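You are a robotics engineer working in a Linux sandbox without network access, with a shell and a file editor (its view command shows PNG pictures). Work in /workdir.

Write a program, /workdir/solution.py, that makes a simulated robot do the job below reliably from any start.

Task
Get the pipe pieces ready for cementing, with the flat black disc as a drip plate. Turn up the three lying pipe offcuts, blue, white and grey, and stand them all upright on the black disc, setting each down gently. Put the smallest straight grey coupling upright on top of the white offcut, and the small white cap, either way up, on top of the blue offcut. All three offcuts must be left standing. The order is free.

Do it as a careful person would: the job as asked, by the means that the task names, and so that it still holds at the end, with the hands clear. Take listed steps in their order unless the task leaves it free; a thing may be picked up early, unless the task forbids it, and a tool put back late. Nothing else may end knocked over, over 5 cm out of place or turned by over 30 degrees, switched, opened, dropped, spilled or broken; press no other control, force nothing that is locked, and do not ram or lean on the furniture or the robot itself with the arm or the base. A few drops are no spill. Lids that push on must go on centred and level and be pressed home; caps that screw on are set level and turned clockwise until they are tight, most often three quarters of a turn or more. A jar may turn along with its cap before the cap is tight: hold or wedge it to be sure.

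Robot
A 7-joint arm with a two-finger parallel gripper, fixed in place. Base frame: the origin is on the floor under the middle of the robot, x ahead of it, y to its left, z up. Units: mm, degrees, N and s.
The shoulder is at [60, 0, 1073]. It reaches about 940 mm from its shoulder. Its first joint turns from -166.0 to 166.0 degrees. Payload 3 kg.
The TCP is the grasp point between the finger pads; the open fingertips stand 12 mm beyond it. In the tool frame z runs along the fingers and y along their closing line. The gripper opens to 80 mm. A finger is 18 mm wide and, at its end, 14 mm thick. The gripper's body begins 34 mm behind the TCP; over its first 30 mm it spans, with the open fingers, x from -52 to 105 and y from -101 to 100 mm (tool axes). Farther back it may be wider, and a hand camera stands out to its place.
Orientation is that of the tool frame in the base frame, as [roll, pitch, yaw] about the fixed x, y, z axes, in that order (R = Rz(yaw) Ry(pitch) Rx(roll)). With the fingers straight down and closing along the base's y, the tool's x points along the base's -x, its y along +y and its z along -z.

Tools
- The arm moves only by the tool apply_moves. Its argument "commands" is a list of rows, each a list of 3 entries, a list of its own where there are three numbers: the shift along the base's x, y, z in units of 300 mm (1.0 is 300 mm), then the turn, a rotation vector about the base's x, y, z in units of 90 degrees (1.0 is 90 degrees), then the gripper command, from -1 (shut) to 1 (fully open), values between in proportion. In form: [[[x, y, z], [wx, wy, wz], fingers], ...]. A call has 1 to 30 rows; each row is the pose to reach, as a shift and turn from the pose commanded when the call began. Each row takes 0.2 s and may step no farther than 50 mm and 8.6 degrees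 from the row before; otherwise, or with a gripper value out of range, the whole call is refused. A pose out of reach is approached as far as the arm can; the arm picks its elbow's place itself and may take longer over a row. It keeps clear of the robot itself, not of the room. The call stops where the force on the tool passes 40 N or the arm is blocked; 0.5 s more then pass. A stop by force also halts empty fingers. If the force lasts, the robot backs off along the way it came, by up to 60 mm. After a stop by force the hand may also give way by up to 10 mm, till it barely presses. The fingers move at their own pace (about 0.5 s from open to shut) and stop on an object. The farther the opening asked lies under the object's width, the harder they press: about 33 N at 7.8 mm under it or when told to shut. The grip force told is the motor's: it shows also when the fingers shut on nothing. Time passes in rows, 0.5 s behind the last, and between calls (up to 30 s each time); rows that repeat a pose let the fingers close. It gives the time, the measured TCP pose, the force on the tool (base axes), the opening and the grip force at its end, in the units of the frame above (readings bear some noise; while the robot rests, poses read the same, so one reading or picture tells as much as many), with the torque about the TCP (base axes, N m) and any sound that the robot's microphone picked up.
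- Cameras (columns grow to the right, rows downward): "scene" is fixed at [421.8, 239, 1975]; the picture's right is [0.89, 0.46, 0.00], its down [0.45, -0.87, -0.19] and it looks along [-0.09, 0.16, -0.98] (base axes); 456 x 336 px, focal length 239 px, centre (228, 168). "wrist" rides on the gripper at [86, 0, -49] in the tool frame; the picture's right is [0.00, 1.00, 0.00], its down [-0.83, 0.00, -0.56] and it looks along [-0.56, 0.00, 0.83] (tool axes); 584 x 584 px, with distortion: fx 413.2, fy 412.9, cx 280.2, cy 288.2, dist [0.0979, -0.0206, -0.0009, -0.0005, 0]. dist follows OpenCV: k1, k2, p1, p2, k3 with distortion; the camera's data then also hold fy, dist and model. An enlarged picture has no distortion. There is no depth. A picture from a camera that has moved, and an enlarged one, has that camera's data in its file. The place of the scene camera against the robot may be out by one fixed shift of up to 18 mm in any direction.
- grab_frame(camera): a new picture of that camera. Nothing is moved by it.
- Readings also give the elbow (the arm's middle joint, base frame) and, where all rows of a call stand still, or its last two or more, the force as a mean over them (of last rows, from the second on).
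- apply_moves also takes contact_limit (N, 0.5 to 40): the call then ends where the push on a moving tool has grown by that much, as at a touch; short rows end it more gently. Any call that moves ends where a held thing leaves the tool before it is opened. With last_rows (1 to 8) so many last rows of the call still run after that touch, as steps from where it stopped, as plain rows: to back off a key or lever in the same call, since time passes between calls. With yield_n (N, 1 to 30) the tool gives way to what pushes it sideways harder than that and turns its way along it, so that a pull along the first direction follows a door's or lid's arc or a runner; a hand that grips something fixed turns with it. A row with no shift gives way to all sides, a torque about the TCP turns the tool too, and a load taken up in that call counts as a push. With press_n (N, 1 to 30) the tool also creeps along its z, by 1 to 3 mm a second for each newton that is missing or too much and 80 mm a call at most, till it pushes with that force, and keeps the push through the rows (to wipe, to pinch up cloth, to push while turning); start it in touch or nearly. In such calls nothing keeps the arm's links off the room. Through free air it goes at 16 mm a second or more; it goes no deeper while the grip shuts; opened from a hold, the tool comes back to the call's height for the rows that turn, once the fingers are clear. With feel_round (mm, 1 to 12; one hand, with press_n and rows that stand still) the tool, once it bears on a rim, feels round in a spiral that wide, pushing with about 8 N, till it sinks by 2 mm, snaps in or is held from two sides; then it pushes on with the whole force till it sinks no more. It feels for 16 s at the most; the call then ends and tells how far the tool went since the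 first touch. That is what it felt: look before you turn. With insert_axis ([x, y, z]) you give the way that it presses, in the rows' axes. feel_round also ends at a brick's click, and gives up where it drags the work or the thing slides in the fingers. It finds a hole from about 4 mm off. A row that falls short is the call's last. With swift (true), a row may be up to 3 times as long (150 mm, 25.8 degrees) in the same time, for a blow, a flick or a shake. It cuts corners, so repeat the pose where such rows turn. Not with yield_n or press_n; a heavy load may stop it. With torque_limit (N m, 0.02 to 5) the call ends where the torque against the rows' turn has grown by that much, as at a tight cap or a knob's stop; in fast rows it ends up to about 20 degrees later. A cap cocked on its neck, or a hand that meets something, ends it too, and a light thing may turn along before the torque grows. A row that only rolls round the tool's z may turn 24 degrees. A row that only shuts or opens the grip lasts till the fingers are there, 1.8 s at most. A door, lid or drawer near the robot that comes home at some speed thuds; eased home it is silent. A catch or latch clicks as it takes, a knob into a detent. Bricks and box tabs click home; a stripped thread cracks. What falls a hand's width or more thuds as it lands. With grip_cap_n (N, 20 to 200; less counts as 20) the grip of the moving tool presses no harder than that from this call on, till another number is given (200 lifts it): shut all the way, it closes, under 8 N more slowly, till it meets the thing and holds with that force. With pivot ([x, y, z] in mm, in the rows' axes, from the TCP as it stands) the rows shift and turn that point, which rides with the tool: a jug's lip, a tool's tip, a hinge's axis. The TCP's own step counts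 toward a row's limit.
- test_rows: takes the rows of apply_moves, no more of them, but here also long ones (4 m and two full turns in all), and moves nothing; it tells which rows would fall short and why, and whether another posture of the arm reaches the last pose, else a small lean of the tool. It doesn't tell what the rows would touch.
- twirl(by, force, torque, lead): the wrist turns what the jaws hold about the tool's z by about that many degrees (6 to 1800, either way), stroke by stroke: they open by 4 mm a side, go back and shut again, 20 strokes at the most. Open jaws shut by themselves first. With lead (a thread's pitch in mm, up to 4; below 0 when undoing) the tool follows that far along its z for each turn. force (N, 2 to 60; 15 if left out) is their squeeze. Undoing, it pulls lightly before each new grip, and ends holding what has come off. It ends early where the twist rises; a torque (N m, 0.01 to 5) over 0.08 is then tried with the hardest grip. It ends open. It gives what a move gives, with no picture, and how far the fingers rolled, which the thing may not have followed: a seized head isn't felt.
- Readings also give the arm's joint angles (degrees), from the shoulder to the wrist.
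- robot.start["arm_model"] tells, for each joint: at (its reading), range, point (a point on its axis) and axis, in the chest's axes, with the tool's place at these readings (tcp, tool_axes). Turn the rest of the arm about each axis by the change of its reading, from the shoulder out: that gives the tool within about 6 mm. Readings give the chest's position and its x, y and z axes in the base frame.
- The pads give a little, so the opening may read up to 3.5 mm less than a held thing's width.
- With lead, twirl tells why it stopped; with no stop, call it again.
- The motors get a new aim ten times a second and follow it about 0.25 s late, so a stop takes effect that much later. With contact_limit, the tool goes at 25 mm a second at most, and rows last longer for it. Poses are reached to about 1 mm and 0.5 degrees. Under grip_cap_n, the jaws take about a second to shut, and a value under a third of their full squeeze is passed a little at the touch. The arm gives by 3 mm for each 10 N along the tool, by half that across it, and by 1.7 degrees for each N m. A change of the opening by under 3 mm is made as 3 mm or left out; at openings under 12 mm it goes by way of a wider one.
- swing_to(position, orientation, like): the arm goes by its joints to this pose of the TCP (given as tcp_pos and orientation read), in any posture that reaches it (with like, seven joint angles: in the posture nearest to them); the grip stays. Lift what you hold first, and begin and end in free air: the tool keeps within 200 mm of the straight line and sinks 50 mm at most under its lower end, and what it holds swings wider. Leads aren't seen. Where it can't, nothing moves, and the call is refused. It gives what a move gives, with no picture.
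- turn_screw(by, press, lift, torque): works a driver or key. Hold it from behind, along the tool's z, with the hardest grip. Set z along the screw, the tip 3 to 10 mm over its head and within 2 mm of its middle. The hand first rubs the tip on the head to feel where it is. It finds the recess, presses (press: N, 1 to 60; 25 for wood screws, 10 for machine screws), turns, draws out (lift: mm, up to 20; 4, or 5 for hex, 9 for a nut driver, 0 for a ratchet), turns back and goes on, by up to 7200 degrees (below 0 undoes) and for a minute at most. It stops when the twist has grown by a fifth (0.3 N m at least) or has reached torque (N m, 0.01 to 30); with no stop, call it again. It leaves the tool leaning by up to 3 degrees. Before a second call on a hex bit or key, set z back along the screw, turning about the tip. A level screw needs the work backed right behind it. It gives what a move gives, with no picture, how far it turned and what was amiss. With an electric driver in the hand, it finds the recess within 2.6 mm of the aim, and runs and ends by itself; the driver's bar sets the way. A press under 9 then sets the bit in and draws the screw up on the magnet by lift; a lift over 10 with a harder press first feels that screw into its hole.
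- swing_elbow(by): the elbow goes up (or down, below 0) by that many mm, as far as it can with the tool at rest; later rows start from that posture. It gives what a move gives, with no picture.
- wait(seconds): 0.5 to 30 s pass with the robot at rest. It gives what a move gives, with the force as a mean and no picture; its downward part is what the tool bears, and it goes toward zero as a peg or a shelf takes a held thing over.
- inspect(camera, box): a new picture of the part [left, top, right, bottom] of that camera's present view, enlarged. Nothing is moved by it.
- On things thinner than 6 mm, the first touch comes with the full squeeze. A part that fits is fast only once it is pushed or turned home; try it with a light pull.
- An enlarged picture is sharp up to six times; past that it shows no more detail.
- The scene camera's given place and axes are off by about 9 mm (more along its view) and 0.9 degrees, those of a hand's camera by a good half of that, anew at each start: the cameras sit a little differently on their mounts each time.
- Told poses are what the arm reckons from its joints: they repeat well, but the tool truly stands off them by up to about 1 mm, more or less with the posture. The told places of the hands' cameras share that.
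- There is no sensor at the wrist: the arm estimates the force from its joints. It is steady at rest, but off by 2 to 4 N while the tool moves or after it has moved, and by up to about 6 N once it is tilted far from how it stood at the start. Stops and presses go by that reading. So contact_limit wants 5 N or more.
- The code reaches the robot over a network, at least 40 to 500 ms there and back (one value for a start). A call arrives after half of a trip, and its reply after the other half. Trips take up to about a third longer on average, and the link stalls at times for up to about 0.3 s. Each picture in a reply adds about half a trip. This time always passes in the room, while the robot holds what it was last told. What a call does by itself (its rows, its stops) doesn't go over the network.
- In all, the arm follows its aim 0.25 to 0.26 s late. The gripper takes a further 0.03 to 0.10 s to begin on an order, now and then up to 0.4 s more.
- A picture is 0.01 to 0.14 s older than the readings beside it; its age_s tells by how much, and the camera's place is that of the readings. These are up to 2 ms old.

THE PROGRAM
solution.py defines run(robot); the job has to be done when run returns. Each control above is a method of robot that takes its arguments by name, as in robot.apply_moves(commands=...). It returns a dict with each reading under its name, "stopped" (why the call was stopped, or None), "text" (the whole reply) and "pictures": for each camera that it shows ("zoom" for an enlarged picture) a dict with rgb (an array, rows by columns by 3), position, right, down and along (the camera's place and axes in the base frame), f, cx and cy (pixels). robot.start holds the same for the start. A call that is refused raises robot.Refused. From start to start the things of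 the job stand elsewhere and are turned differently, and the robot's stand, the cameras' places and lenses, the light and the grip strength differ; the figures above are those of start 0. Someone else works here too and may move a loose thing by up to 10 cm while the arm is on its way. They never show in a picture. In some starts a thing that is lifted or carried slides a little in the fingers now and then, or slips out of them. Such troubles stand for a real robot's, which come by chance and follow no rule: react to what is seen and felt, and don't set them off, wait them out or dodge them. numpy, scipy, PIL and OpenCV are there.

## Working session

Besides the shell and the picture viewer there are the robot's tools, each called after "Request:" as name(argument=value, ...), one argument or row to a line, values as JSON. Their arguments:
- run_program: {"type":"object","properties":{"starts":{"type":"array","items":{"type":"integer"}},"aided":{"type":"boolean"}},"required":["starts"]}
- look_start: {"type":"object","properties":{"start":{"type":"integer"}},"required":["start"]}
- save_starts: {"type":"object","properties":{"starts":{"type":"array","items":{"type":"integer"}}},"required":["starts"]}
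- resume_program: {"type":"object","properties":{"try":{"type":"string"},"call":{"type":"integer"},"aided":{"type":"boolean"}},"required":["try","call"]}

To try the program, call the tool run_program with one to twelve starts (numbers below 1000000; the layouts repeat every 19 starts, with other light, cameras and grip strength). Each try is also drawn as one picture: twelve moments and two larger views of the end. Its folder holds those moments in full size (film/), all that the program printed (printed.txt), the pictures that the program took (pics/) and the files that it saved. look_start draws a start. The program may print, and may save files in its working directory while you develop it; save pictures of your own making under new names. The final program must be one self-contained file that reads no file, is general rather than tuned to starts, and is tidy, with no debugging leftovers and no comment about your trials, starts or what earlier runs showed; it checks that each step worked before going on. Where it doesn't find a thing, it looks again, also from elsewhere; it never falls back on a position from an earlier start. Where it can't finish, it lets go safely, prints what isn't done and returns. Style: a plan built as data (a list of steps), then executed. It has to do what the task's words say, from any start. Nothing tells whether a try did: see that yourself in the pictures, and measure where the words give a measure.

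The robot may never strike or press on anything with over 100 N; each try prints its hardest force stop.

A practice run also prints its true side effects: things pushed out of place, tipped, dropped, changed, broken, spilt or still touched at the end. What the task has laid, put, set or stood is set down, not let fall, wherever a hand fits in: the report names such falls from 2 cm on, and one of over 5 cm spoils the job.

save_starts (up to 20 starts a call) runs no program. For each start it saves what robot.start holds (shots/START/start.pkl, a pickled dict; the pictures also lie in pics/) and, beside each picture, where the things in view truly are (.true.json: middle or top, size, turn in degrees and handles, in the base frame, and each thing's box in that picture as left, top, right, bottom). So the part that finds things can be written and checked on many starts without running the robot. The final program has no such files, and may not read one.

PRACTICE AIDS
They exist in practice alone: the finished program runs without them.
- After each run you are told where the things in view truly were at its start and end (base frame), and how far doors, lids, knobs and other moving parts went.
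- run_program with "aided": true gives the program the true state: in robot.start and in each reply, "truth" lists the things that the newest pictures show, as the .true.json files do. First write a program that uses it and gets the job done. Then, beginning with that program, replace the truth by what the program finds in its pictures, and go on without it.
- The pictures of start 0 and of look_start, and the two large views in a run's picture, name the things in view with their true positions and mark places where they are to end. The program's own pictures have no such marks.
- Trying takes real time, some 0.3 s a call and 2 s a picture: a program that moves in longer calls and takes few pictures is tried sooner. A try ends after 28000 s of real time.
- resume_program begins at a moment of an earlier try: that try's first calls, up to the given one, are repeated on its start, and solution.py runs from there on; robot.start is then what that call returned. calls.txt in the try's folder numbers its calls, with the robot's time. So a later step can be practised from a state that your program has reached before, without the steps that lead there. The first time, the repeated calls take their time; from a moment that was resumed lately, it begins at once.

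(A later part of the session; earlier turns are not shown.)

View /tmp/a.png

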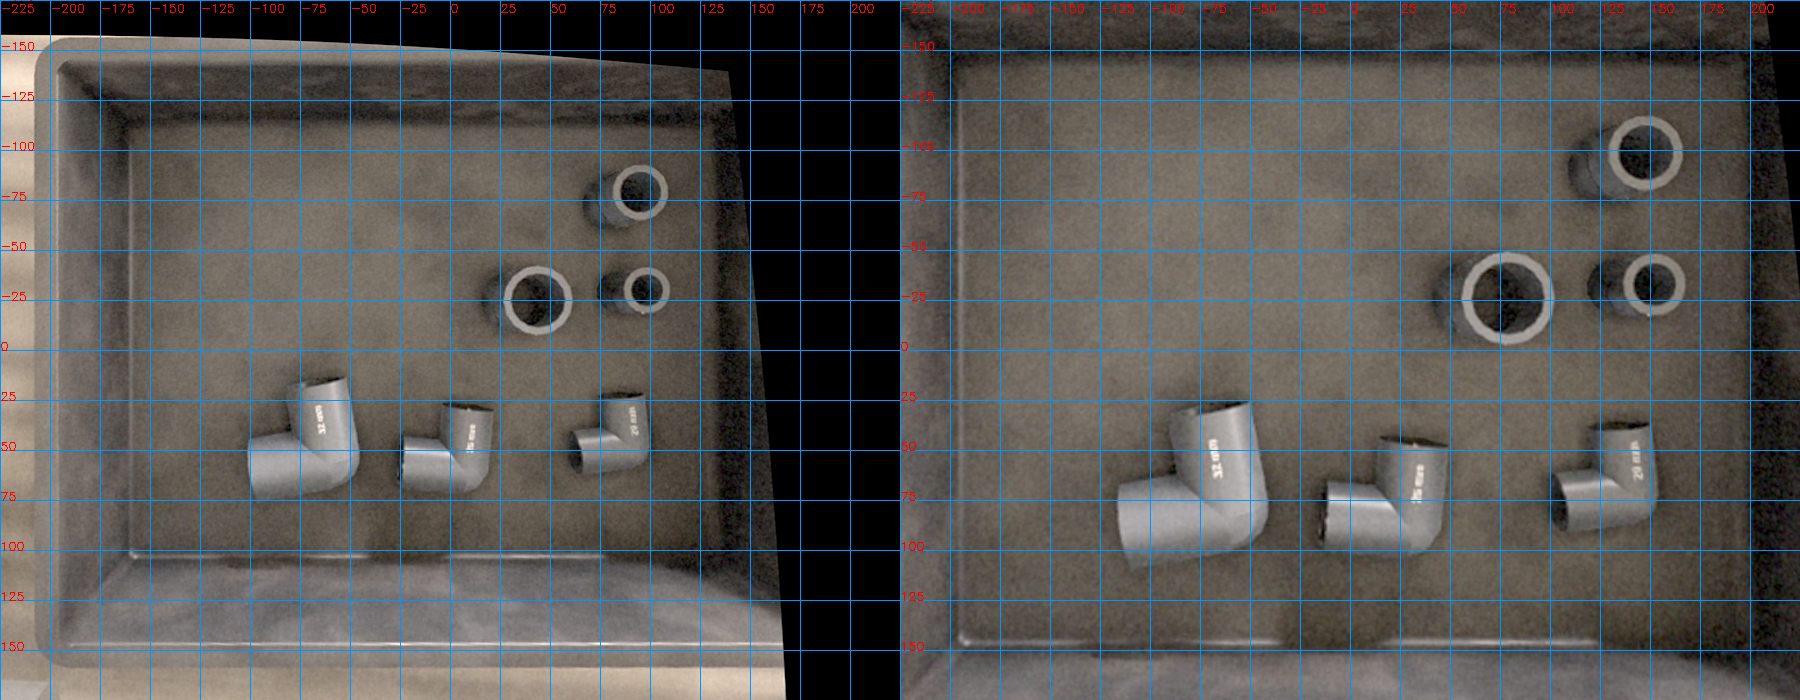

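```bash
cd /workdir
cat > dev/p1_base.py <<'E'
"""Stand three pipe offcuts on the black disc, then put a coupling and a cap on two of them.

Units are mm and degrees in the robot's base frame. A hand pose is (x, y, z, azimuth, tilt) with
the fingers' closing line level: at tilt 0 the fingers point down, and a positive tilt swings
them toward the azimuth, which brings the hand camera underneath.
"""
import itertools
from dataclasses import dataclass, replace
from functools import cached_property

import cv2
import numpy as np
from scipy.ndimage import maximum_filter
from scipy.optimize import least_squares
from scipy.spatial.transform import Rotation


# --------------------------------------------------------------------------- the things and the plan

@dataclass(frozen=True)
class Kind:
    """A sort of tube: outer and inner radius, length and colour."""
    name: str
    radius: float
    bore: float
    length: float
    colour: str


GREY = Kind("grey offcut", 16.0, 13.5, 80.0, "grey")
WHITE = Kind("white offcut", 16.0, 13.5, 100.0, "white")
BLUE = Kind("blue offcut", 16.0, 13.5, 130.0, "blue")
CAP = Kind("white cap", 17.0, 13.0, 16.0, "white")
COUPLING = Kind("smallest coupling", 14.0, 10.0, 39.0, "grey")
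MIDDLE_COUPLING = Kind("middle coupling", 16.5, 12.5, 46.0, "grey")
LARGE_COUPLING = Kind("large coupling", 20.0, 16.0, 56.0, "grey")
DISC = Kind("black disc", 75.0, 71.0, 6.0, "white")      # known by its bright rim


@dataclass(frozen=True)
class Step:
    """Stand `thing` upright on `base`; `spot` is (away from the robot, leftward) from its middle."""
    thing: Kind
    base: Kind
    spot: tuple = (0.0, 0.0)


# Far before near and short before tall, so that the hand never reaches across what stands.
PLAN = [
    Step(GREY, DISC, (30.0, 0.0)),
    Step(WHITE, DISC, (-24.0, 40.0)),
    Step(BLUE, DISC, (-24.0, -40.0)),
    Step(COUPLING, WHITE),
    Step(CAP, BLUE),
]

BENCH_HEIGHT, BENCH_DEPTH = 860.0, 550.0
SHELF_FRONT, SHELF_UNDERSIDE = 420.0, 305.0              # from the bench's front edge and top
TRAY_INSIDE, TRAY_OUTSIDE = np.array([146.0, 196.0]), np.array([158.0, 208.0])
TRAY_FLOOR, TRAY_RIM = 4.0, 110.0
CAMERA_PLACE = np.array([86.0, 0.0, -49.0])              # in the tool frame
CAMERA_LOOK = np.array([-0.563, 0.0, 0.826])
FULL_OPENING = 80.0
UP = np.array([0.0, 0.0, 1.0])


class Trouble(Exception):
    """A part of a step did not work; the step can be tried anew."""


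# --------------------------------------------------------------------------- geometry

def unit(v):
    return v / np.maximum(np.linalg.norm(v, axis=-1, keepdims=True), 1e-9)


def heading(angle):
    a = np.radians(angle)
    return np.stack([np.cos(a), np.sin(a), np.zeros_like(a)], -1)


def bearing(v):
    return np.degrees(np.arctan2(v[..., 1], v[..., 0]))


def nearest_turn(angle, to, period=360.0):
    return angle + period * np.round((to - angle) / period)


def apart(a, b):
    """Level distance between two points."""
    return float(np.hypot(a[0] - b[0], a[1] - b[1]))


def tool_axes(poses):
    """Rotation matrices of hand poses."""
    ahead, tilt = heading(poses[..., 3]), np.radians(poses[..., 4:5])
    x = -np.cos(tilt) * ahead - np.sin(tilt) * UP
    z = np.sin(tilt) * ahead - np.cos(tilt) * UP
    return np.stack([x, np.cross(z, x), z], -1)


def shifted(pose, by):
    return pose + np.r_[by, 0.0, 0.0]


def outside_corner(a, b):
    """Signed distance from a corner, given the signed distances from its two faces."""
    return np.hypot(np.maximum(a, 0), np.maximum(b, 0)) + np.minimum(np.maximum(a, b), 0)


@dataclass(frozen=True)
class Tube:
    """A thing's middle and axis, in the base frame or, while it is held, in the tool frame."""
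    kind: Kind
    centre: np.ndarray
    axis: np.ndarray

    @property
    def upright(self):
        return abs(self.axis[2]) > 0.9

    @property
    def top(self):
        return self.centre + self.axis * self.kind.length / 2

    @property
    def foot(self):
        return self.centre - self.axis * self.kind.length / 2

    def in_tool(self, origin, axes):
        return Tube(self.kind, (self.centre - origin) @ axes, self.axis @ axes)

    def in_base(self, origin, axes):
        return Tube(self.kind, origin + axes @ self.centre, axes @ self.axis)

    def distance(self, points):
        offset = points - self.centre
        along = offset @ self.axis
        across = np.sqrt(np.maximum((offset ** 2).sum(-1) - along ** 2, 0))
        return outside_corner(across - self.kind.radius, np.abs(along) - self.kind.length / 2)


def standing(kind, foot):
    return Tube(kind, foot + UP * kind.length / 2, UP)


@dataclass(frozen=True)
class Bench:
    """`yaw` points from the front edge to the wall; the edge is `front` from the robot's origin."""
    yaw: float
    front: float
    top: float = BENCH_HEIGHT

    def point(self, depth, along, height=0.0):
        depth, along = np.broadcast_arrays(depth, along)
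        return ((self.front + depth)[..., None] * heading(self.yaw)
                + along[..., None] * heading(self.yaw + 90) + (self.top + height) * UP)

    def depth(self, points):
        return points @ heading(self.yaw) - self.front

    def distance(self, points):
        """Distance from the bench top, the wall and the shelf over the bench."""
        depth, height = self.depth(points), points[..., 2] - self.top
        shelf = outside_corner(SHELF_FRONT - depth, SHELF_UNDERSIDE - height)
        return np.minimum(np.minimum(height, BENCH_DEPTH - depth), shelf)


@dataclass(frozen=True)
class Tray:
    """`centre` lies on the bench top; `yaw` runs along the short sides."""
    centre: np.ndarray
    yaw: float

    def beyond(self, points, half):
        offset = points - self.centre
        return outside_corner(np.abs(offset @ heading(self.yaw)) - half[0],
                              np.abs(offset @ heading(self.yaw + 90)) - half[1])

    def holds(self, points):
        return self.beyond(points, TRAY_INSIDE) < 0

    def distance(self, points):
        height, inside = points[..., 2] - self.centre[2], self.beyond(points, TRAY_INSIDE)
        walls = outside_corner(np.maximum(-inside, self.beyond(points, TRAY_OUTSIDE)), height - TRAY_RIM)
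        return np.minimum(walls, outside_corner(inside, height - TRAY_FLOOR))


class Room:
    """What has been seen so far."""

    def __init__(self, bench):
        self.bench = bench
        self.tray = None
        self.tubes = {}

    def ground(self, points):
        """Height of the surface that a thing at these places would rest on."""
        z = np.full(points.shape[:-1], self.bench.top)
        if self.tray is not None:
            z = z + TRAY_FLOOR * self.tray.holds(points)
        if DISC in self.tubes:
            off = np.linalg.norm((points - self.tubes[DISC].centre)[..., :2], axis=-1)
            z = z + DISC.length * (off < DISC.radius)
        return z

    def distance(self, points, skip=()):
        solids = [tube for kind, tube in self.tubes.items() if kind not in skip]
        solids += [self.bench] if self.tray is None else [self.bench, self.tray]
        return np.min([solid.distance(points) for solid in solids], axis=0)


E
cat > dev/p2_plan.py <<'E'
# --------------------------------------------------------------------------- the robot's own shape

def loft(layers, spacing=12.0):
    """Points on the skin of a body whose cross-sections are given as (z, x0, x1, y0, y1)."""
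    def steps(a, b, size):
        return np.linspace(a, b, int(np.ceil(size / spacing)) + 1)

    layers = np.array(layers, float)
    cuts = [layers[0]]
    for a, b in zip(layers, layers[1:]):
        cuts += list(steps(a, b, abs(b[0] - a[0]))[1:])
    return np.array([(x, y, z) for i, (z, x0, x1, y0, y1) in enumerate(cuts)
                     for x in steps(x0, x1, x1 - x0) for y in steps(y0, y1, y1 - y0)
                     if i == 0 or x in (x0, x1) or y in (y0, y1)])


def balls(points, radius):
    return np.c_[points, np.full(len(points), radius)]


FINGER = balls(loft([(12, -9, 9, 0, 14), (-8, -9, 9, 0, 15), (-24, -11, 11, 12, 26),
                     (-34, -11, 11, 12, 26)], 9.0), 1.5)
PALM = np.vstack([
    balls(loft([(-34, -18, 18, -94, 94), (-46, -21, 21, -101, 100), (-94, -31, 31, -104, 102),
                (-118, -30, 30, -104, 102)]), 4.0),
    balls(loft([(-46, -52, -31, -17, 17), (-86, -52, -31, -17, 17)]), 4.0),
    balls(loft([(-47, 94, 96, -21, 21), (-62, 75, 107, -21, 21), (-68, 78, 111, -21, 21),
                (-83, 90, 92, -21, 21)]), 8.0),
    balls(np.linspace((30, 0, -92), (80, 0, -68), 6), 9.0),
    balls(np.linspace((0, 0, -140), (0, 0, -255), 5), 58.0),
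    balls(np.array([(0, -65, -135)]), 42.0),
])


def hand_shape(opening, held=None):
    """The hand, with what it holds, as balls (x, y, z, radius with a margin) in the tool frame."""
    finger = FINGER + (0, opening / 2, 0, 0)
    parts = [PALM, finger, finger * (1, -1, 1, 1)]
    if held is not None:
        side = np.array([0.0, 1.0, 0.0])
        ring = held.kind.radius * heading(np.arange(0.0, 360, 30))[:, :2] @ [side, np.cross(side, held.axis)]
        spine = np.linspace(held.foot, held.top, int(held.kind.length / 15) + 2)
        parts.append(balls((spine[:, None] + ring).reshape(-1, 3), 0.0))
    return np.vstack(parts)


class Arm:
    """The arm's kinematics, to tell beforehand what it reaches and where its wrist will be."""

    def __init__(self, start):
        model, chest = start["arm_model"], np.array(start["chest axes"])
        self.at, self.range = np.array(model["at"]), np.array(model["range"])
        self.points = np.array(model["point"]) @ chest + start["chest position"]
        self.axes = np.array(model["axis"]) @ chest
        self.tcp = np.array(model["tcp"]) @ chest + start["chest position"]
        self.tool = (np.array(model["tool_axes"]) @ chest).T
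        self.shoulder = self.points[1]

    def forward(self, joints):
        turn, shift = np.tile(np.eye(3), (len(joints), 1, 1)), np.zeros((len(joints), 3))
        points, axes = [], []
        for point, axis, angle in zip(self.points, self.axes, (joints - self.at).T):
            points.append(turn @ point + shift)
            axes.append(turn @ axis)
            turn = turn @ Rotation.from_rotvec(np.outer(angle, axis), degrees=True).as_matrix()
            shift = points[-1] - turn @ point
        return turn @ self.tcp + shift, turn @ self.tool, np.stack(points, 1), np.stack(axes, 1)

    def solve(self, poses):
        """Per pose: whether it is reached, joint angles, and points along the wrist and forearm."""
        goal = tool_axes(poses)
        facing = bearing(poses[:, :3] - 200 * goal[:, :, 2] - self.shoulder)
        joints = np.tile([0.0, 15, 0, 115, 0, 50, 0], (len(poses), 1))
        joints[:, 0], joints[:, 6] = facing, facing - poses[:, 3]
        joints[:, 5] -= poses[:, 4] * np.cos(np.radians(joints[:, 6]))
        lever, spare = 300.0, np.array([5, 5, 5, 14, 10, 4, 8])
        low, high = self.range[:, 0] + spare, self.range[:, 1] - spare
        for rest in np.r_[np.full(14, 0.5), np.zeros(6)]:
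            tcp, tool, points, axes = self.forward(joints)
            twist = Rotation.from_matrix(goal @ tool.transpose(0, 2, 1)).as_rotvec()
            error = np.c_[(poses[:, :3] - tcp) / lever, twist][..., None]
            jac = np.concatenate([np.cross(axes, tcp[:, None] - points) / lever, axes], 2)
            pull = -rest * np.radians(joints * (0, 0, 1, 0, 0.3, 0, 0))[..., None]
            gram = jac.transpose(0, 2, 1) @ jac + 2e-3 * np.eye(6)
            step = np.degrees(pull + jac @ np.linalg.solve(gram, error - jac.transpose(0, 2, 1) @ pull))
            joints = np.clip(joints + np.clip(step[..., 0], -25, 25), low, high)
        reached = np.linalg.norm(error[..., 0], axis=1) < 0.006
        wrist, across, forearm = points[:, 5], axes[:, 5], axes[:, 4]
        links = [wrist, wrist + 70 * across, wrist - 70 * across, wrist - 110 * forearm,
                 wrist - 220 * forearm, points[:, 3]]
        return reached, joints, np.stack(links, 1)


# --------------------------------------------------------------------------- planning of moves

LINK_RADIUS = 68.0
TRAVEL_MARGIN = 14.0


def stretch(a, b, mm, degrees):
    """How many steps of the given size lie between two poses."""
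    return max(np.linalg.norm((b - a)[:3]) / mm, np.linalg.norm((b - a)[3:]) / degrees)


def sampled(path, mm=12.0, degrees=5.0):
    legs = [np.linspace(a, b, int(stretch(a, b, mm, degrees)) + 2)[1:] for a, b in zip(path, path[1:])]
    return np.vstack([path[0]] + legs)


class Planner:
    """Finds poses and paths that keep the hand, its load and the arm off the room."""

    def __init__(self, arm, room):
        self.arm, self.room = arm, room
        self.random = np.random.default_rng(0)

    def gaps(self, poses, shape, skip=()):
        """The hand's least distance from the room at each pose."""
        points = poses[:, None, :3] + shape[:, :3] @ tool_axes(poses).transpose(0, 2, 1)
        return (self.room.distance(points, skip) - shape[:, 3]).min(1)

    def strain(self, poses):
        """How awkward each pose is for the arm; infinite where it is out of reach or in the way."""
        reached, joints, links = self.arm.solve(poses)
        clear = self.room.distance(links).min(1) > LINK_RADIUS
        to_limit = np.minimum(joints - self.arm.range[:, 0], self.arm.range[:, 1] - joints)
        cost = (np.maximum(0, 1 - to_limit / 35) ** 2).sum(1) + (joints[:, 2] / 45) ** 2 + (joints[:, 4] / 90) ** 2
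        return np.where(reached & clear, cost, np.inf)

    def rate(self, moves, shape, skip=()):
        """Cost of each short move (an array of moves by poses); infinite where it can't be made."""
        cost = np.zeros(len(moves))
        gap = np.full(len(moves), np.inf)
        for poses in moves.transpose(1, 0, 2):
            alive = np.flatnonzero(gap > 0)
            gap[alive] = np.minimum(gap[alive], self.gaps(poses[alive], shape, skip))
        cost[gap <= 0] = np.inf
        for end in (0, -1):
            alive = np.flatnonzero(np.isfinite(cost))
            if len(alive):
                cost[alive] += self.strain(moves[alive, end]) / 2
        return cost + np.clip(1 - gap / 12, 0, 1) ** 2

    def azimuths(self, point, step=15.0):
        """The hand's azimuths that the last joint allows at this place."""
        return bearing(point - self.arm.shoulder) + np.arange(-105.0, 196.0, step)

    def passable(self, path, shape):
        """Whether a path keeps its distance; next to its ends it may be as close as they are."""
        poses = sampled(path)
        ends = np.minimum(self.gaps(poses[[0, -1]], shape), TRAVEL_MARGIN) - 1.0
        moved = np.r_[0, np.cumsum(np.linalg.norm(np.diff(poses, axis=0) * (1, 1, 1, 2, 2), axis=1))]
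        allowed = [end + np.maximum(way - 60, 0) / 5 for end, way in zip(ends, (moved, moved[-1] - moved))]
        need = np.minimum(TRAVEL_MARGIN, np.minimum(*allowed))
        for part in (slice(2, None, 4), slice(None)):
            if np.any(self.gaps(poses[part], shape) < need[part]):
                return False
        return bool(np.isfinite(self.strain(poses[2:-1:2])).all()) if len(poses) > 3 else True

    def routes(self, start, goal, shape):
        """Clear paths from start to goal, the low and direct ones first."""
        return (path for path in self.route_ideas(start, goal) if self.passable(path, shape))

    def route_ideas(self, start, goal):
        back = -heading(self.room.bench.yaw)
        yield [start, goal]
        for height, retreat in sorted(itertools.product((15, 35, 60, 90, 130, 180), (0, 70, 150)),
                                      key=lambda pair: pair[0] + 0.8 * pair[1]):
            ends = []
            for pose in (start, goal):
                drawn = shifted(pose, back * np.clip(self.room.bench.depth(pose[:3]) - 150, 0, retreat))
                ends.append([pose, drawn, shifted(drawn, height * UP)])
            yield ends[0] + ends[1][::-1]
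            level = max(start[2], goal[2]) + height - 15
            ends[0][2], ends[1][2] = (np.r_[end[2][:2], level, end[2][3:]] for end in ends)
            yield ends[0] + ends[1][::-1]
        for _ in range(300):
            ends = []
            for pose in (start, goal):
                away = self.random.uniform(0, 120) * unit(self.random.normal(size=3) + 1.5 * UP + back)
                ends.append(shifted(pose, away * (1, 1, away[2] > 0)))
            middle = (ends[0] + ends[1]) / 2 + self.random.normal(size=5) * (70, 70, 0, 25, 15)
            middle[2] += self.random.uniform(0, 200)
            yield [start, ends[0], middle, ends[1], goal]

    def viewpoints(self, target, distance, shape, start, azimuth=None):
        """Poses from which the hand camera looks down at the target, the best first."""
        poses = np.array([(0, 0, 0, az, tilt) for az in self.azimuths(target)
                          for tilt in (-60, -50, -42, -34, -22, -10, 2, 14)], float)
        axes = tool_axes(poses)
        look = axes @ CAMERA_LOOK
        poses[:, :3] = target - distance * look - axes @ CAMERA_PLACE
        clear = self.gaps(poses, shape) > 8
        poses, slant = poses[clear], np.degrees(np.arccos(-look[clear, 2]))
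        if not len(poses):
            return poses
        turn = np.abs(poses[:, 3] - start[3]) / 150 if azimuth is None else np.abs(poses[:, 3] - azimuth) / 30
        cost = self.strain(poses) + (slant / 25) ** 2 + turn
        return poses[np.argsort(cost)[:np.isfinite(cost).sum()]]


E
cat > dev/t_ik.py <<'E'
import pickle,time,numpy as np
exec(open('dev/p1_base.py').read()+open('dev/p2_plan.py').read())
s=pickle.load(open('shots/2/start.pkl','rb')); arm=Arm(s)
print(len(PALM),len(FINGER))
P=np.array([[655.8,-179.9,1176.3,0,45],[583.6,340.2,1031,0,-34],[580,394,1031,90,-34],[435,-122,911,90,-34],[760,-175,1043,0,0]]+[[60+r,0,z,az,t] for r,z in((610,926),(664,926),(780,926),(913,926),(610,976),(860,1012)) for az,t in ((0,45),(0,40),(15,45),(45,45),(180,-40),(180,-30))],float)
t=time.time(); ok,q,l=arm.solve(P); print(time.time()-t)
for p,o,j,k in zip(P,ok,q,l): print(p,o,j.round(),k[0].round())
E
python3 dev/t_ik.py
```

```text
520 73
0.010520696640014648
[ 655.8 -179.9 1176.3    0.    45. ] True [-14.  -6.  -2. 126.  35.  20. -45.] [ 465. -118. 1278.]
[ 583.6  340.2 1031.     0.   -34. ] True [ 26.  37.   2.  69.  14. 104.  28.] [ 635.  299. 1246.]
[ 580.  394. 1031.   90.  -34.] True [ 47.  37.  -3.  70. -22.  97. -44.] [ 519.  457. 1238.]
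[ 435. -122.  911.   90.  -34.] True [-12.  -8.   2. 156. -57.  41. -52.] [ 366.  -51. 1113.]
[ 760. -175. 1043.    0.    0.] True [-14.  33.  -0.  75.  -0.  72. -14.] [ 675. -154. 1250.]
[670.   0. 926.   0.  45.] True [ -0.  21.   0. 139.  -0. -24.  -0.] [ 461.    0. 1010.]
[670.   0. 926.   0.  40.] True [ -0.  19.   0. 138.  -0. -16.  -0.] [ 470.    0. 1028.]
[670.   0. 926.  15.  45.] True [-27.  23.  18. 135. -35. -22.  10.] [ 473.  -68. 1011.]
[670.   0. 926.  45.  45.] True [ -11.   17.    8.  125.   80.   30. -119.] [ 533.  -28. 1102.]
[670.   0. 926. 180. -40.] True [  -0.   19.    0.  138.   -0.  -16. -180.] [ 470.    0. 1028.]
[670.   0. 926. 180. -30.] True [  -0.   16.    0.  134.   -0.   -0. -180.] [ 490.    0. 1061.]
[724.   0. 926.   0.  45.] True [ -0.  26.   0. 128.  -0. -19.  -0.] [ 515.    0. 1010.]
[724.   0. 926.   0.  40.] True [ -0.  25.   0. 127.  -0. -11.  -0.] [ 524.    0. 1028.]
[724.   0. 926.  15.  45.] True [-32.  30.  27. 126. -23. -16.  -4.] [ 521.  -48. 1010.]
[724.   0. 926.  45.  45.] True [ -14.   24.   12.  115.   73.   29. -112.] [ 579.  -29. 1095.]
[724.   0. 926. 180. -40.] True [  -0.   25.    0.  127.   -0.  -11. -180.] [ 524.    0. 1028.]
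[724.   0. 926. 180. -30.] True [  -0.   23.   -0.  123.   -0.    4. -180.] [ 544.    0. 1061.]
[840.   0. 926.   0.  45.] True [ -0.  41.   0. 101.   0.  -7.  -0.] [ 631.    0. 1010.]
[840.   0. 926.   0.  40.] True [-0. 40.  0. 99.  0.  1. -0.] [ 640.    0. 1028.]
[840.   0. 926.  15.  45.] True [-21.  43.  25. 100.  11.  -3. -35.] [ 636.   -2. 1021.]
[840.   0. 926.  45.  45.] True [-16.  42.  16.  89.  51.  30. -92.] [ 676.  -39. 1075.]
[840.   0. 926. 180. -40.] True [  -0.   40.    0.   99.    0.    1. -180.] [ 640.    0. 1028.]
[840.   0. 926. 180. -30.] True [  -0.   39.   -0.   94.   -0.   17. -180.] [ 660.    0. 1061.]
[973.   0. 926.   0.  45.] True [-0. 69. -0. 48.  0. 18. -0.] [ 764.    0. 1010.]
[973.   0. 926.   0.  40.] True [-0. 71. -0. 41. -0. 28. -0.] [ 773.    0. 1028.]
[973.   0. 926.  15.  45.] True [ -4.  70.   7.  45.  16.  23. -31.] [ 768.   -7. 1019.]
[973.   0. 926.  45.  45.] False [-10.  80.  22.  24.  17.  51. -64.] [ 765.  -47. 1052.]
[973.   0. 926. 180. -40.] True [  -0.   71.   -0.   41.   -0.   28. -180.] [ 773.    0. 1028.]
[973.   0. 926. 180. -30.] False [   0.   80.   -0.   21.    0.   49. -180.] [ 773.    0. 1059.]
[670.   0. 976.   0.  45.] True [ -0.  13.   0. 140.  -0. -17.   0.] [ 461.    0. 1060.]
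[670.   0. 976.   0.  40.] True [ -0.  11.   0. 138.  -0.  -9.  -0.] [ 470.    0. 1078.]
[670.   0. 976.  15.  45.] True [-45.  19.  36. 135. -41. -15.  14.] [ 476.  -74. 1062.]
[670.   0. 976.  45.  45.] True [  -8.   11.    5.  126.   74.   33. -110.] [ 524.  -30. 1144.]
[670.   0. 976. 180. -40.] True [  -0.   11.    0.  138.   -0.   -9. -180.] [ 470.    0. 1078.]
[670.   0. 976. 180. -30.] True [  -0.   10.   -0.  134.   -0.    7. -180.] [ 490.    0. 1111.]
[ 920.    0. 1012.    0.   45.] True [-0. 46. -0. 77.  0. 12. -0.] [ 711.    0. 1096.]
[ 920.    0. 1012.    0.   40.] True [-0. 46. -0. 74. -0. 20. -0.] [ 720.    0. 1114.]
[ 920.    0. 1012.   15.   45.] True [ -7.  46.   9.  75.  20.  17. -34.] [ 716.   -3. 1107.]
[ 920.    0. 1012.   45.   45.] True [-11.  52.  11.  60.  37.  44. -73.] [ 744.  -57. 1140.]
[ 920.    0. 1012.  180.  -40.] True [  -0.   46.   -0.   73.   -0.   20. -180.] [ 720.    0. 1114.]
[ 920.    0. 1012.  180.  -30.] True [  -0.   49.   -0.   63.   -0.   38. -180.] [ 740.    0. 1147.]
```

Request:
save_starts(
  starts=[100,101,102,103,104,105,106,107,108,109,110,111,112,113,114,115,116,117,118,119],
)

```text
shots/100: start.pkl, pics/000_scene.true.json, pics/000_wrist.true.json
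shots/101: start.pkl, pics/000_scene.true.json, pics/000_wrist.true.json
shots/102: start.pkl, pics/000_scene.true.json, pics/000_wrist.true.json
shots/103: start.pkl, pics/000_scene.true.json, pics/000_wrist.true.json
shots/104: start.pkl, pics/000_scene.true.json, pics/000_wrist.true.json
shots/105: start.pkl, pics/000_scene.true.json, pics/000_wrist.true.json
shots/106: start.pkl, pics/000_scene.true.json, pics/000_wrist.true.json
shots/107: start.pkl, pics/000_scene.true.json, pics/000_wrist.true.json
shots/108: start.pkl, pics/000_scene.true.json, pics/000_wrist.true.json
shots/109: start.pkl, pics/000_scene.true.json, pics/000_wrist.true.json
shots/110: start.pkl, pics/000_scene.true.json, pics/000_wrist.true.json
shots/111: start.pkl, pics/000_scene.true.json, pics/000_wrist.true.json
shots/112: start.pkl, pics/000_scene.true.json, pics/000_wrist.true.json
shots/113: start.pkl, pics/000_scene.true.json, pics/000_wrist.true.json
shots/114: start.pkl, pics/000_scene.true.json, pics/000_wrist.true.json
shots/115: start.pkl, pics/000_scene.true.json, pics/000_wrist.true.json
shots/116: start.pkl, pics/000_scene.true.json, pics/000_wrist.true.json
shots/117: start.pkl, pics/000_scene.true.json, pics/000_wrist.true.json
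shots/118: start.pkl, pics/000_scene.true.json, pics/000_wrist.true.json
shots/119: start.pkl, pics/000_scene.true.json, pics/000_wrist.true.json
```

Request:
save_starts(
  starts=[120,121,122,123,124,125,126,127,128,129,130,131,132,133,134,135,136,137,138,139],
)

```text
shots/120: start.pkl, pics/000_scene.true.json, pics/000_wrist.true.json
shots/121: start.pkl, pics/000_scene.true.json, pics/000_wrist.true.json
shots/122: start.pkl, pics/000_scene.true.json, pics/000_wrist.true.json
shots/123: start.pkl, pics/000_scene.true.json, pics/000_wrist.true.json
shots/124: start.pkl, pics/000_scene.true.json, pics/000_wrist.true.json
shots/125: start.pkl, pics/000_scene.true.json, pics/000_wrist.true.json
shots/126: start.pkl, pics/000_scene.true.json, pics/000_wrist.true.json
shots/127: start.pkl, pics/000_scene.true.json, pics/000_wrist.true.json
shots/128: start.pkl, pics/000_scene.true.json, pics/000_wrist.true.json
shots/129: start.pkl, pics/000_scene.true.json, pics/000_wrist.true.json
shots/130: start.pkl, pics/000_scene.true.json, pics/000_wrist.true.json
shots/131: start.pkl, pics/000_scene.true.json, pics/000_wrist.true.json
shots/132: start.pkl, pics/000_scene.true.json, pics/000_wrist.true.json
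shots/133: start.pkl, pics/000_scene.true.json, pics/000_wrist.true.json
shots/134: start.pkl, pics/000_scene.true.json, pics/000_wrist.true.json
shots/135: start.pkl, pics/000_scene.true.json, pics/000_wrist.true.json
shots/136: start.pkl, pics/000_scene.true.json, pics/000_wrist.true.json
shots/137: start.pkl, pics/000_scene.true.json, pics/000_wrist.true.json
shots/138: start.pkl, pics/000_scene.true.json, pics/000_wrist.true.json
shots/139: start.pkl, pics/000_scene.true.json, pics/000_wrist.true.json
```

```bash
cd /workdir; cat > dev/p3_picture.py <<'E'
# --------------------------------------------------------------------------- pictures

def sample(image, pixels):
    """Interpolated image values at an array of pixel places."""
    count = pixels[..., 0].size
    maps = np.resize(pixels.astype(np.float32), (count // 1024 + 1, 1024, 2))
    values = cv2.remap(image, maps, None, cv2.INTER_LINEAR, borderMode=cv2.BORDER_REPLICATE)
    return values.reshape(-1, *image.shape[2:])[:count].reshape(pixels.shape[:-1] + image.shape[2:])


def smooth(image, sigma):
    return cv2.GaussianBlur(image, (0, 0), sigma)


class Picture:
    """A picture with its camera; `hand` is the tool's (origin, axes, opening) if it rides on it."""

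    def __init__(self, data, hand=None):
        self.data, self.hand = data, hand
        self.told_origin = np.array(data["position"], float)
        told = np.c_[data["right"], data["down"], data["along"]]
        self.told_axes = Rotation.from_matrix(told).as_matrix()
        self.size = np.array(data["rgb"].shape[1::-1])
        self.slope_cache = {}
        self.correct(np.zeros(6))

    def correct(self, mount):
        """Apply the camera's mounting error: a shift and a turn in its own axes."""
        self.origin = self.told_origin + self.told_axes @ mount[:3]
        self.axes = self.told_axes @ Rotation.from_rotvec(mount[3:], degrees=True).as_matrix()

    def project(self, points):
        local = (points - self.origin) @ self.axes
        depth = np.maximum(local[..., 2], 1.0)
        a, b = np.clip(local[..., 0] / depth, -1.6, 1.6), np.clip(local[..., 1] / depth, -1.6, 1.6)
        k1, k2, p1, p2 = self.data.get("dist", np.zeros(5))[:4]
        r2 = a * a + b * b
        grow = 1 + (k1 + k2 * r2) * r2 + 2 * (p1 * b + p2 * a)
        return np.stack([self.data["cx"] - 0.5 + self.data["f"] * (a * grow + p2 * r2),
                         self.data["cy"] - 0.5 + self.data.get("fy", self.data["f"]) * (b * grow + p1 * r2)], -1)

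    def pixel_size(self, point):
        return np.linalg.norm(point - self.origin) / self.data["f"]

    @cached_property
    def open_view(self):
        """1 where the room shows, 0 at the border and behind the fingers."""
        mask = np.zeros(self.size[::-1], np.uint8)
        mask[3:-3, 3:-3] = 1
        if self.hand is not None:
            origin, axes, opening = self.hand
            for side in (1, -1):
                corners = np.array(list(itertools.product((-12, 12), (-0.5, 17), (-40, 14))))
                corners = (corners + (0, opening / 2, 0)) * (1, side, 1)
                pixels = self.project(origin + corners @ axes.T).astype(np.int32)
                cv2.fillConvexPoly(mask, cv2.convexHull(pixels), 0)
        return mask.astype(np.float32)

    def shows(self, pixels):
        return sample(self.open_view, pixels) > 0.99

    @cached_property
    def tones(self):
        """Log brightness, warmth (red over blue) and greenness: free of the exposure."""
        r, g, b = np.log(self.data["rgb"].astype(np.float32) + 12).transpose(2, 0, 1)
        return np.dstack([(r + g + b) / 3, smooth(r - b, 1.0), smooth(g - (r + b) / 2, 1.0)])

    def slopes(self, blur):
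        """Change of brightness and warmth per pixel, rightward and downward."""
        if blur not in self.slope_cache:
            down, right = np.gradient(smooth(self.tones[..., :2].copy(), blur), axis=(0, 1))
            self.slope_cache[blur] = np.dstack([right, down]) * (2.5 * blur)
        return self.slope_cache[blur]


def find_bench(pictures, near=None):
    """The bench by its front edge, where the warm, light floor gives way to the darker top."""
    yaws = np.arange(-120, 120, 1.0) if near is None else near.yaw + np.arange(-4, 4.01, 0.2)
    fronts = np.arange(200, 620, 6.0) if near is None else near.front + np.arange(-60, 60, 1.5)
    reaches = (-12, -40, -80) if near is None else (-3, -8)
    top = BENCH_HEIGHT if near is None else near.top
    best = (-np.inf, None)
    for yaw in yaws:
        line = Bench(yaw, 0.0, top).point(fronts[:, None], np.arange(-600, 600, 12.0))
        votes = np.zeros(len(fronts))
        for picture, reach in itertools.product(pictures, reaches):
            before, behind = (picture.project(line + sign * reach * heading(yaw)) for sign in (1, -1))
            drop = (sample(picture.tones, before) - sample(picture.tones, behind))[..., :2] / (0.4, 0.15)
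            seen = picture.shows(before) & picture.shows(behind)
            votes += (np.clip(drop.min(-1), -0.3, 1) * seen).sum(1) / len(reaches)
        best = max(best, (votes.max(), Bench(yaw, fronts[votes.argmax()], top)), key=lambda b: b[0])
    return best


E
cat > dev/t_bench.py <<'E'
import pickle,time,numpy as np,glob,json,os
exec(''.join(open(f).read() for f in sorted(glob.glob('dev/p[1-3]_*.py'))))
for s in sorted(map(int,os.listdir('shots'))):
    d=pickle.load(open(f'shots/{s}/start.pkl','rb'))
    T=json.load(open(f'shots/{s}/pics/000_scene.true.json'))['things']; w=T[0]; yaw=w['yaw']+90; front=heading(np.array(yaw))@w['centre']-130
    t=time.time(); P=[Picture(d['pictures']['scene']),Picture(d['pictures']['wrist'])]
    v,b=find_bench(P[:1]); v2,b2=find_bench(P,b); v3,b3=find_bench(P)
    print(s,round(v),round(b.yaw-yaw,1),round(b.front-front),'|',round(v2),round(b2.yaw-yaw,1),round(b2.front-front),'|',round(v3),round(b3.yaw-yaw,1),round(b3.front-front),round(time.time()-t,1))
E
python3 dev/t_bench.py | column -c 200
```

```text
bash: column: command not found
Exception ignored on flushing sys.stdout:
BrokenPipeError: [Errno 32] Broken pipe
```

```bash
cd /workdir; python3 dev/t_bench.py | paste - - - 
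```

```text
0 55 -3.0 22 | 31 -0.8 8 | 66 -3.0 22 3.0	1 51 0.0 -14 | 66 -0.4 -11 | 63 -1.0 4 2.9	2 34 0.0 -12 | 57 -0.2 -10 | 38 0.0 -6 2.9
3 49 -2.0 18 | 28 -0.4 -4 | 60 -2.0 18 2.8	4 40 1.0 36 | 26 -0.2 36 | 47 -2.0 48 2.7	5 30 0.0 -72 | 64 -0.2 -70 | 43 0.0 0 2.6
6 40 0.0 -6 | 37 0.0 -64 | 59 0.0 0 2.5	7 30 -5.0 40 | 7 -1.0 -4 | 44 -1.0 16 2.5	8 36 -3.0 28 | 35 -0.6 10 | 55 0.0 10 2.3
9 48 0.0 0 | 31 -0.4 6 | 64 -1.0 0 2.4	10 26 0.0 2 | 40 -0.2 7 | 40 -3.0 20 2.4	11 46 1.0 14 | 31 0.8 15 | 48 1.0 14 2.3
12 49 0.0 0 | 33 0.2 6 | 49 0.0 0 2.3	13 35 0.0 -18 | 23 -0.4 -12 | 45 -5.0 24 2.4	14 25 -1.0 14 | 16 -0.4 17 | 25 -1.0 14 2.3
15 37 -5.0 34 | 12 -2.8 14 | 52 -7.0 52 2.5	16 40 1.0 -4 | 31 1.0 -35 | 57 1.0 -4 2.4	17 30 -1.0 16 | 38 0.2 -11 | 46 -3.0 28 2.3
18 31 -2.0 2 | 31 0.6 -14 | 31 -2.0 2 2.5	19 43 1.0 -2 | 33 -0.8 -59 | 59 1.0 -2 2.5	21 39 -2.0 24 | 29 -0.4 12 | 52 -5.0 42 2.5
40 52 -3.0 36 | 38 -0.4 -18 | 57 -1.0 12 2.6	100 37 -3.0 18 | 32 -0.4 2 | 45 -1.0 6 2.6	101 33 -3.0 36 | 29 0.0 12 | 41 0.0 18 2.5
102 52 -3.0 34 | 38 -0.6 20 | 70 0.0 16 3.0	103 29 -3.0 10 | 25 -1.8 4 | 46 -3.0 10 3.0	104 35 1.0 12 | 34 1.0 15 | 41 1.0 6 3.1
105 41 -2.0 20 | 33 0.6 3 | 49 -2.0 20 3.1	106 42 0.0 8 | 32 -0.6 6 | 58 0.0 8 3.2	107 45 -3.0 24 | 41 -0.8 -15 | 52 -3.0 24 3.3
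108 35 -2.0 6 | 40 -0.8 -22 | 53 -1.0 6 3.2	109 49 0.0 14 | 24 -0.6 20 | 60 -1.0 8 3.1	110 24 -5.0 34 | 13 -2.8 18 | 24 -5.0 34 3.0
111 39 1.0 -22 | 47 0.6 -23 | 56 0.0 -22 3.4	112 48 -2.0 4 | 38 -0.8 -19 | 55 -3.0 16 3.4	113 38 -1.0 2 | 50 -0.8 -6 | 48 -1.0 2 3.2
114 37 -2.0 28 | 26 0.2 -28 | 47 0.0 10 3.3	115 45 -2.0 16 | 33 -0.6 -26 | 53 -2.0 16 3.2	116 41 -2.0 6 | 43 0.8 -16 | 47 -1.0 6 3.0
117 46 1.0 -36 | 104 1.0 -34 | 58 0.0 -36 3.1	118 22 -3.0 18 | 48 0.0 -7 | 36 -4.0 24 2.8	119 48 0.0 18 | 33 -0.2 23 | 51 0.0 30 3.0
120 32 -1.0 -13 | 54 -1.0 -5 | 49 -1.0 -7 3.1	121 39 -2.0 40 | 29 0.0 20 | 45 0.0 28 3.1	122 57 -3.0 22 | 40 0.2 -13 | 75 -3.0 28 3.1
123 35 0.0 -6 | 28 -0.2 -3 | 43 -3.0 12 3.0	124 45 0.0 -4 | 43 0.6 -1 | 52 0.0 -4 3.0	125 40 1.0 2 | 45 1.0 0 | 55 1.0 2 3.2
126 29 0.0 90 | 9 4.0 106 | 42 1.0 12 3.0	127 35 -3.0 17 | 33 0.4 -8 | 46 -3.0 17 3.0	128 32 -1.0 -28 | 26 -0.4 -24 | 32 -1.0 -28 2.9
129 48 -2.0 4 | 52 -0.2 -16 | 53 1.0 -14 2.9	130 9 -3.0 14 | 12 -3.0 14 | 13 12.0 236 3.0	131 39 -1.0 -26 | 42 -0.6 -40 | 56 -3.0 -8 3.0
132 34 0.0 -10 | 36 0.8 -2 | 45 -3.0 20 3.0	133 47 -3.0 34 | 30 -0.4 -14 | 54 -1.0 22 2.7	134 51 0.0 -2 | 54 0.2 1 | 67 -2.0 16 2.9
135 39 -1.0 12 | 28 0.4 0 | 49 1.0 6 3.0	136 21 1.0 -66 | 44 1.0 -58 | 33 0.0 6 3.0	137 30 -2.0 24 | 22 0.4 8 | 41 0.0 12 3.0
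138 45 0.0 -18 | 46 -0.6 -16 | 59 0.0 -12 3.1	139 41 -2.0 5 | 27 0.2 -10 | 48 -3.0 11 3.0	1000 39 1.0 -24 | 31 0.2 -26 | 46 -2.0 18 3.1
```

```bash
cd /workdir; cat > /tmp/v.py <<'E'
import pickle,time,numpy as np,glob,json,os
exec(''.join(open(f).read() for f in sorted(glob.glob('dev/p[1-3]_*.py'))))
cols=[]
for s in (130,126,6,15,110,5):
    d=pickle.load(open(f'shots/{s}/start.pkl','rb'))
    T=json.load(open(f'shots/{s}/pics/000_scene.true.json'))['things']; w=T[0]; yaw=w['yaw']+90; front=heading(np.array(yaw))@w['centre']-130
    G=Bench(yaw,front).point(np.arange(750,-250,-4.)[:,None],np.arange(600,-600,-4.))
    col=[]
    for c in ('scene','wrist'):
        p=Picture(d['pictures'][c]); px=p.project(G); m=p.shows(px)[...,None]
        col.append((sample(p.data['rgb'],px)*m)[...,::-1]); t=sample(p.tones,px); 
        col.append((np.clip(t[...,1:2]*300+60,0,255)*m).repeat(3,2))
    for c in col: c[[50,187],::6]=(0,255,0)
    cols.append(np.vstack(col))
cv2.imwrite('/tmp/a.png',np.hstack(cols).astype('u1'))
E
python3 /tmp/v.py
```

```text
(no output)
```

View /tmp/a.png

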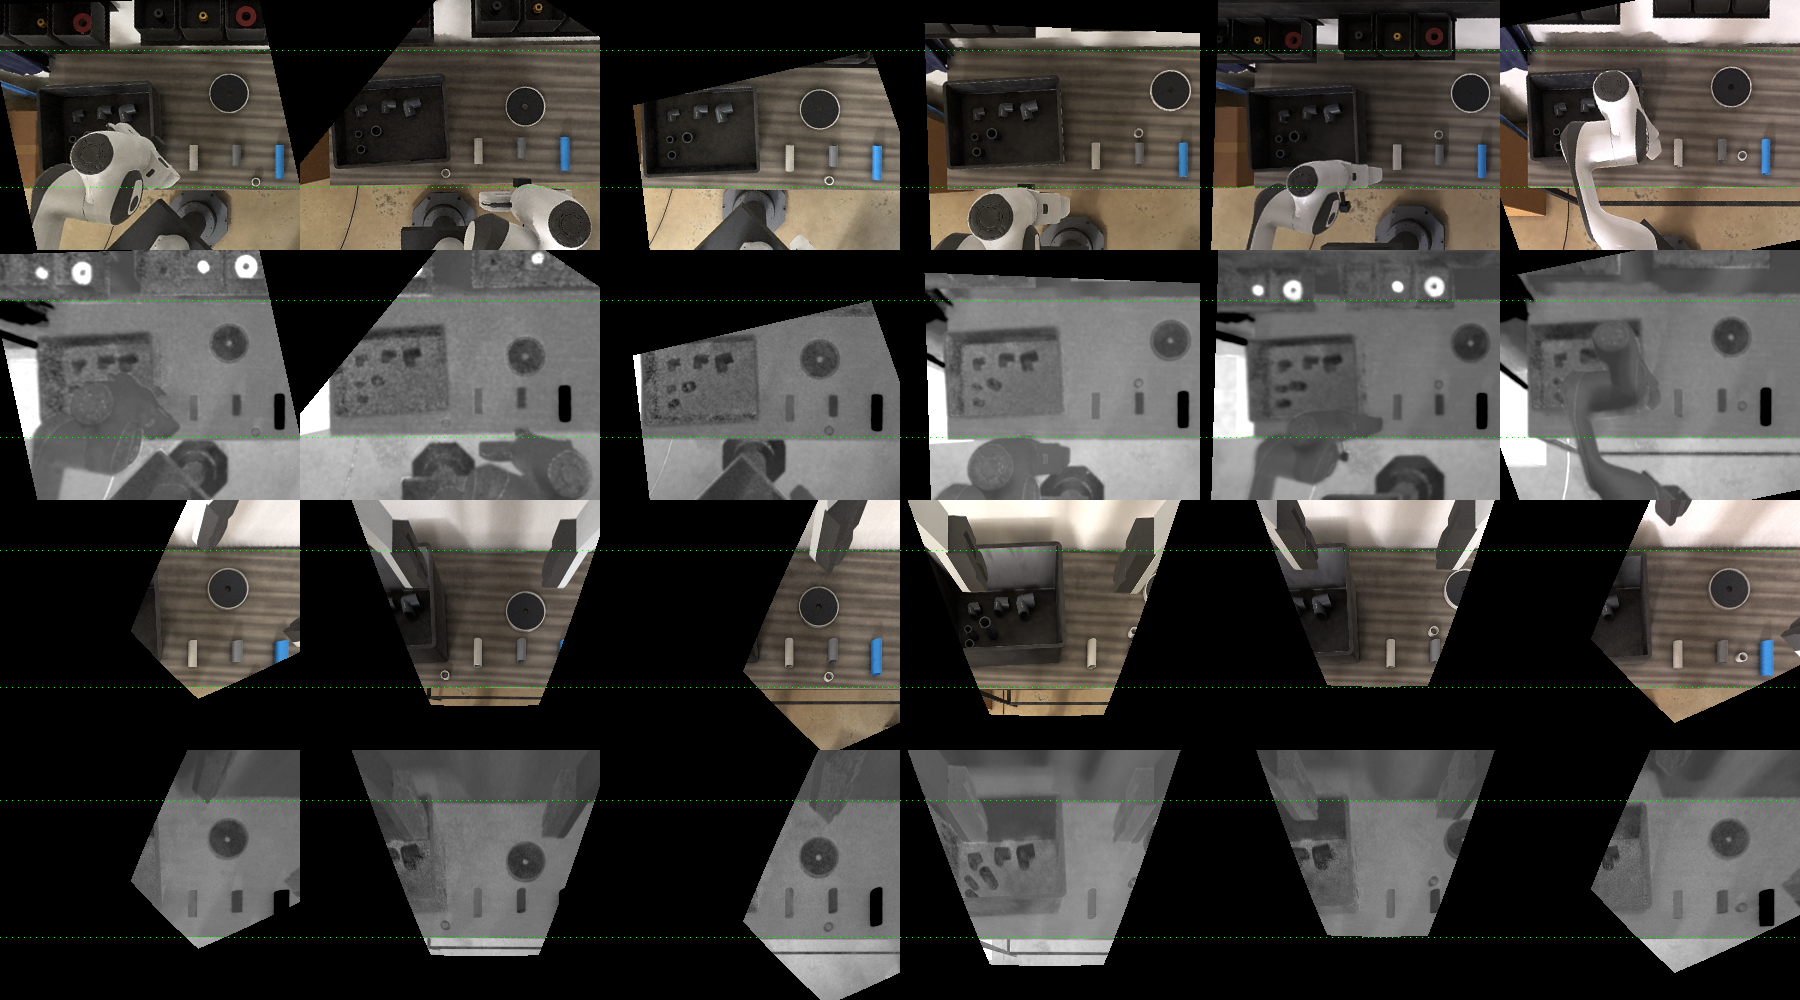

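```bash
cd /workdir; python3 - <<'E'
s=open('dev/p3_picture.py').read()
s=s[:s.index('def find_bench')]+'''def find_bench(pictures, near=None):
    """The bench by its two long edges: the floor before it is warmer, the wall behind it lighter."""
    if near is None:
        yaws, fronts, reach, top = np.arange(-120, 120, 1.5), np.arange(200, 620, 8.0), 18, BENCH_HEIGHT
    else:
        yaws, fronts, reach, top = near.yaw + np.arange(-3, 3.1, 0.2), near.front + np.arange(-40, 41, 2.0), 4, near.top
    edges = ((0.0, 1, -0.18), (BENCH_DEPTH, 0, 0.7))      # depth, tone and its step toward the wall
    votes = np.zeros((len(yaws), len(fronts)))
    for (i, yaw), picture, (depth, tone, step) in itertools.product(enumerate(yaws), pictures, edges):
        line = Bench(yaw, depth, top).point(fronts[:, None], np.arange(-700, 700, 12.0))
        before, behind = (picture.project(line + way * heading(yaw)) for way in (-reach, reach))
        change = (sample(picture.tones, behind) - sample(picture.tones, before))[..., tone] / step
        votes[i] += (np.clip(change, 0, 1) ** 2 * picture.shows(before) * picture.shows(behind)).sum(1)
    i, j = np.unravel_index(votes.argmax(), votes.shape)
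    return Bench(yaws[i], fronts[j], top)


'''
open('dev/p3_picture.py','w').write(s)
s=open('dev/t_bench.py').read()
s=s[:s.index('    v,b=')]+'''    b=find_bench(P); b2=find_bench(P,b)
    print(s,round(b.yaw-yaw,1),round(b.front-front),'|',round(b2.yaw-yaw,1),round(b2.front-front))
'''
open('dev/t_bench.py','w').write(s)
E
time python3 dev/t_bench.py | paste - - - - - -
```

```text
0 0.0 2 | 0.2 -14	1 0.0 -6 | -0.2 -12	2 1.5 -4 | 0.3 -12	3 0.0 4 | -0.4 20	4 1.5 44 | -0.1 60	5 0.0 12 | 0.0 -2
6 0.0 -4 | -0.2 -6	7 1.5 2 | 0.3 4	8 0.0 18 | 0.0 18	9 0.0 4 | -1.2 -4	10 0.0 14 | 0.4 12	11 0.0 22 | 0.0 14
12 0.0 4 | -1.2 -4	13 0.0 -12 | -0.8 4	14 0.0 22 | 0.0 14	15 0.0 2 | 0.0 -8	16 1.5 6 | 0.1 -28	17 0.0 18 | -0.6 16
18 1.5 -10 | 1.3 -16	19 0.0 2 | -0.6 -8	21 0.0 4 | -0.2 8	40 -1.5 4 | 0.3 -20	100 0.0 4 | 0.2 -4	101 0.0 28 | 0.0 10
102 0.0 10 | 0.0 14	103 -1.5 2 | 0.5 -2	104 0.0 4 | -1.0 -2	105 0.0 14 | -0.2 0	106 0.0 14 | -0.2 8	107 0.0 12 | -1.0 -14
108 0.0 4 | -0.4 -22	109 0.0 22 | -1.2 46	110 -1.5 10 | 1.1 -30	111 0.0 -26 | 0.6 -24	112 -1.5 2 | -1.1 -12	113 -1.5 6 | 0.1 -8
114 0.0 2 | 1.0 8	115 -1.5 -6 | -1.1 -20	116 1.5 -12 | 0.9 -16	117 1.5 4 | 1.1 -34	118 0.0 4 | -0.2 -6	119 0.0 28 | -0.4 20
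120 -1.5 35 | -0.9 -3	121 0.0 10 | 0.4 -6	122 -1.5 10 | -0.9 0	123 0.0 -4 | -1.2 -4	124 -1.5 6 | -1.1 -8	125 1.5 6 | 0.3 -26
126 1.5 12 | -0.5 2	127 0.0 3 | 1.6 -15	128 0.0 38 | -0.6 28	129 0.0 -6 | 0.4 -16	130 0.0 -2 | -0.2 16	131 1.5 2 | -0.5 -38
132 0.0 -2 | -0.2 -8	133 0.0 18 | -1.0 28	134 0.0 10 | 0.2 -2	135 0.0 12 | 0.6 6	136 0.0 12 | 0.4 -6	137 1.5 12 | 1.1 2
138 0.0 -12 | -0.4 -16	139 1.5 -5 | 0.5 -1	1000 0.0 -12 | -0.2 -6			
real	0m49.753s
user	0m48.755s
sys	0m0.298s
```

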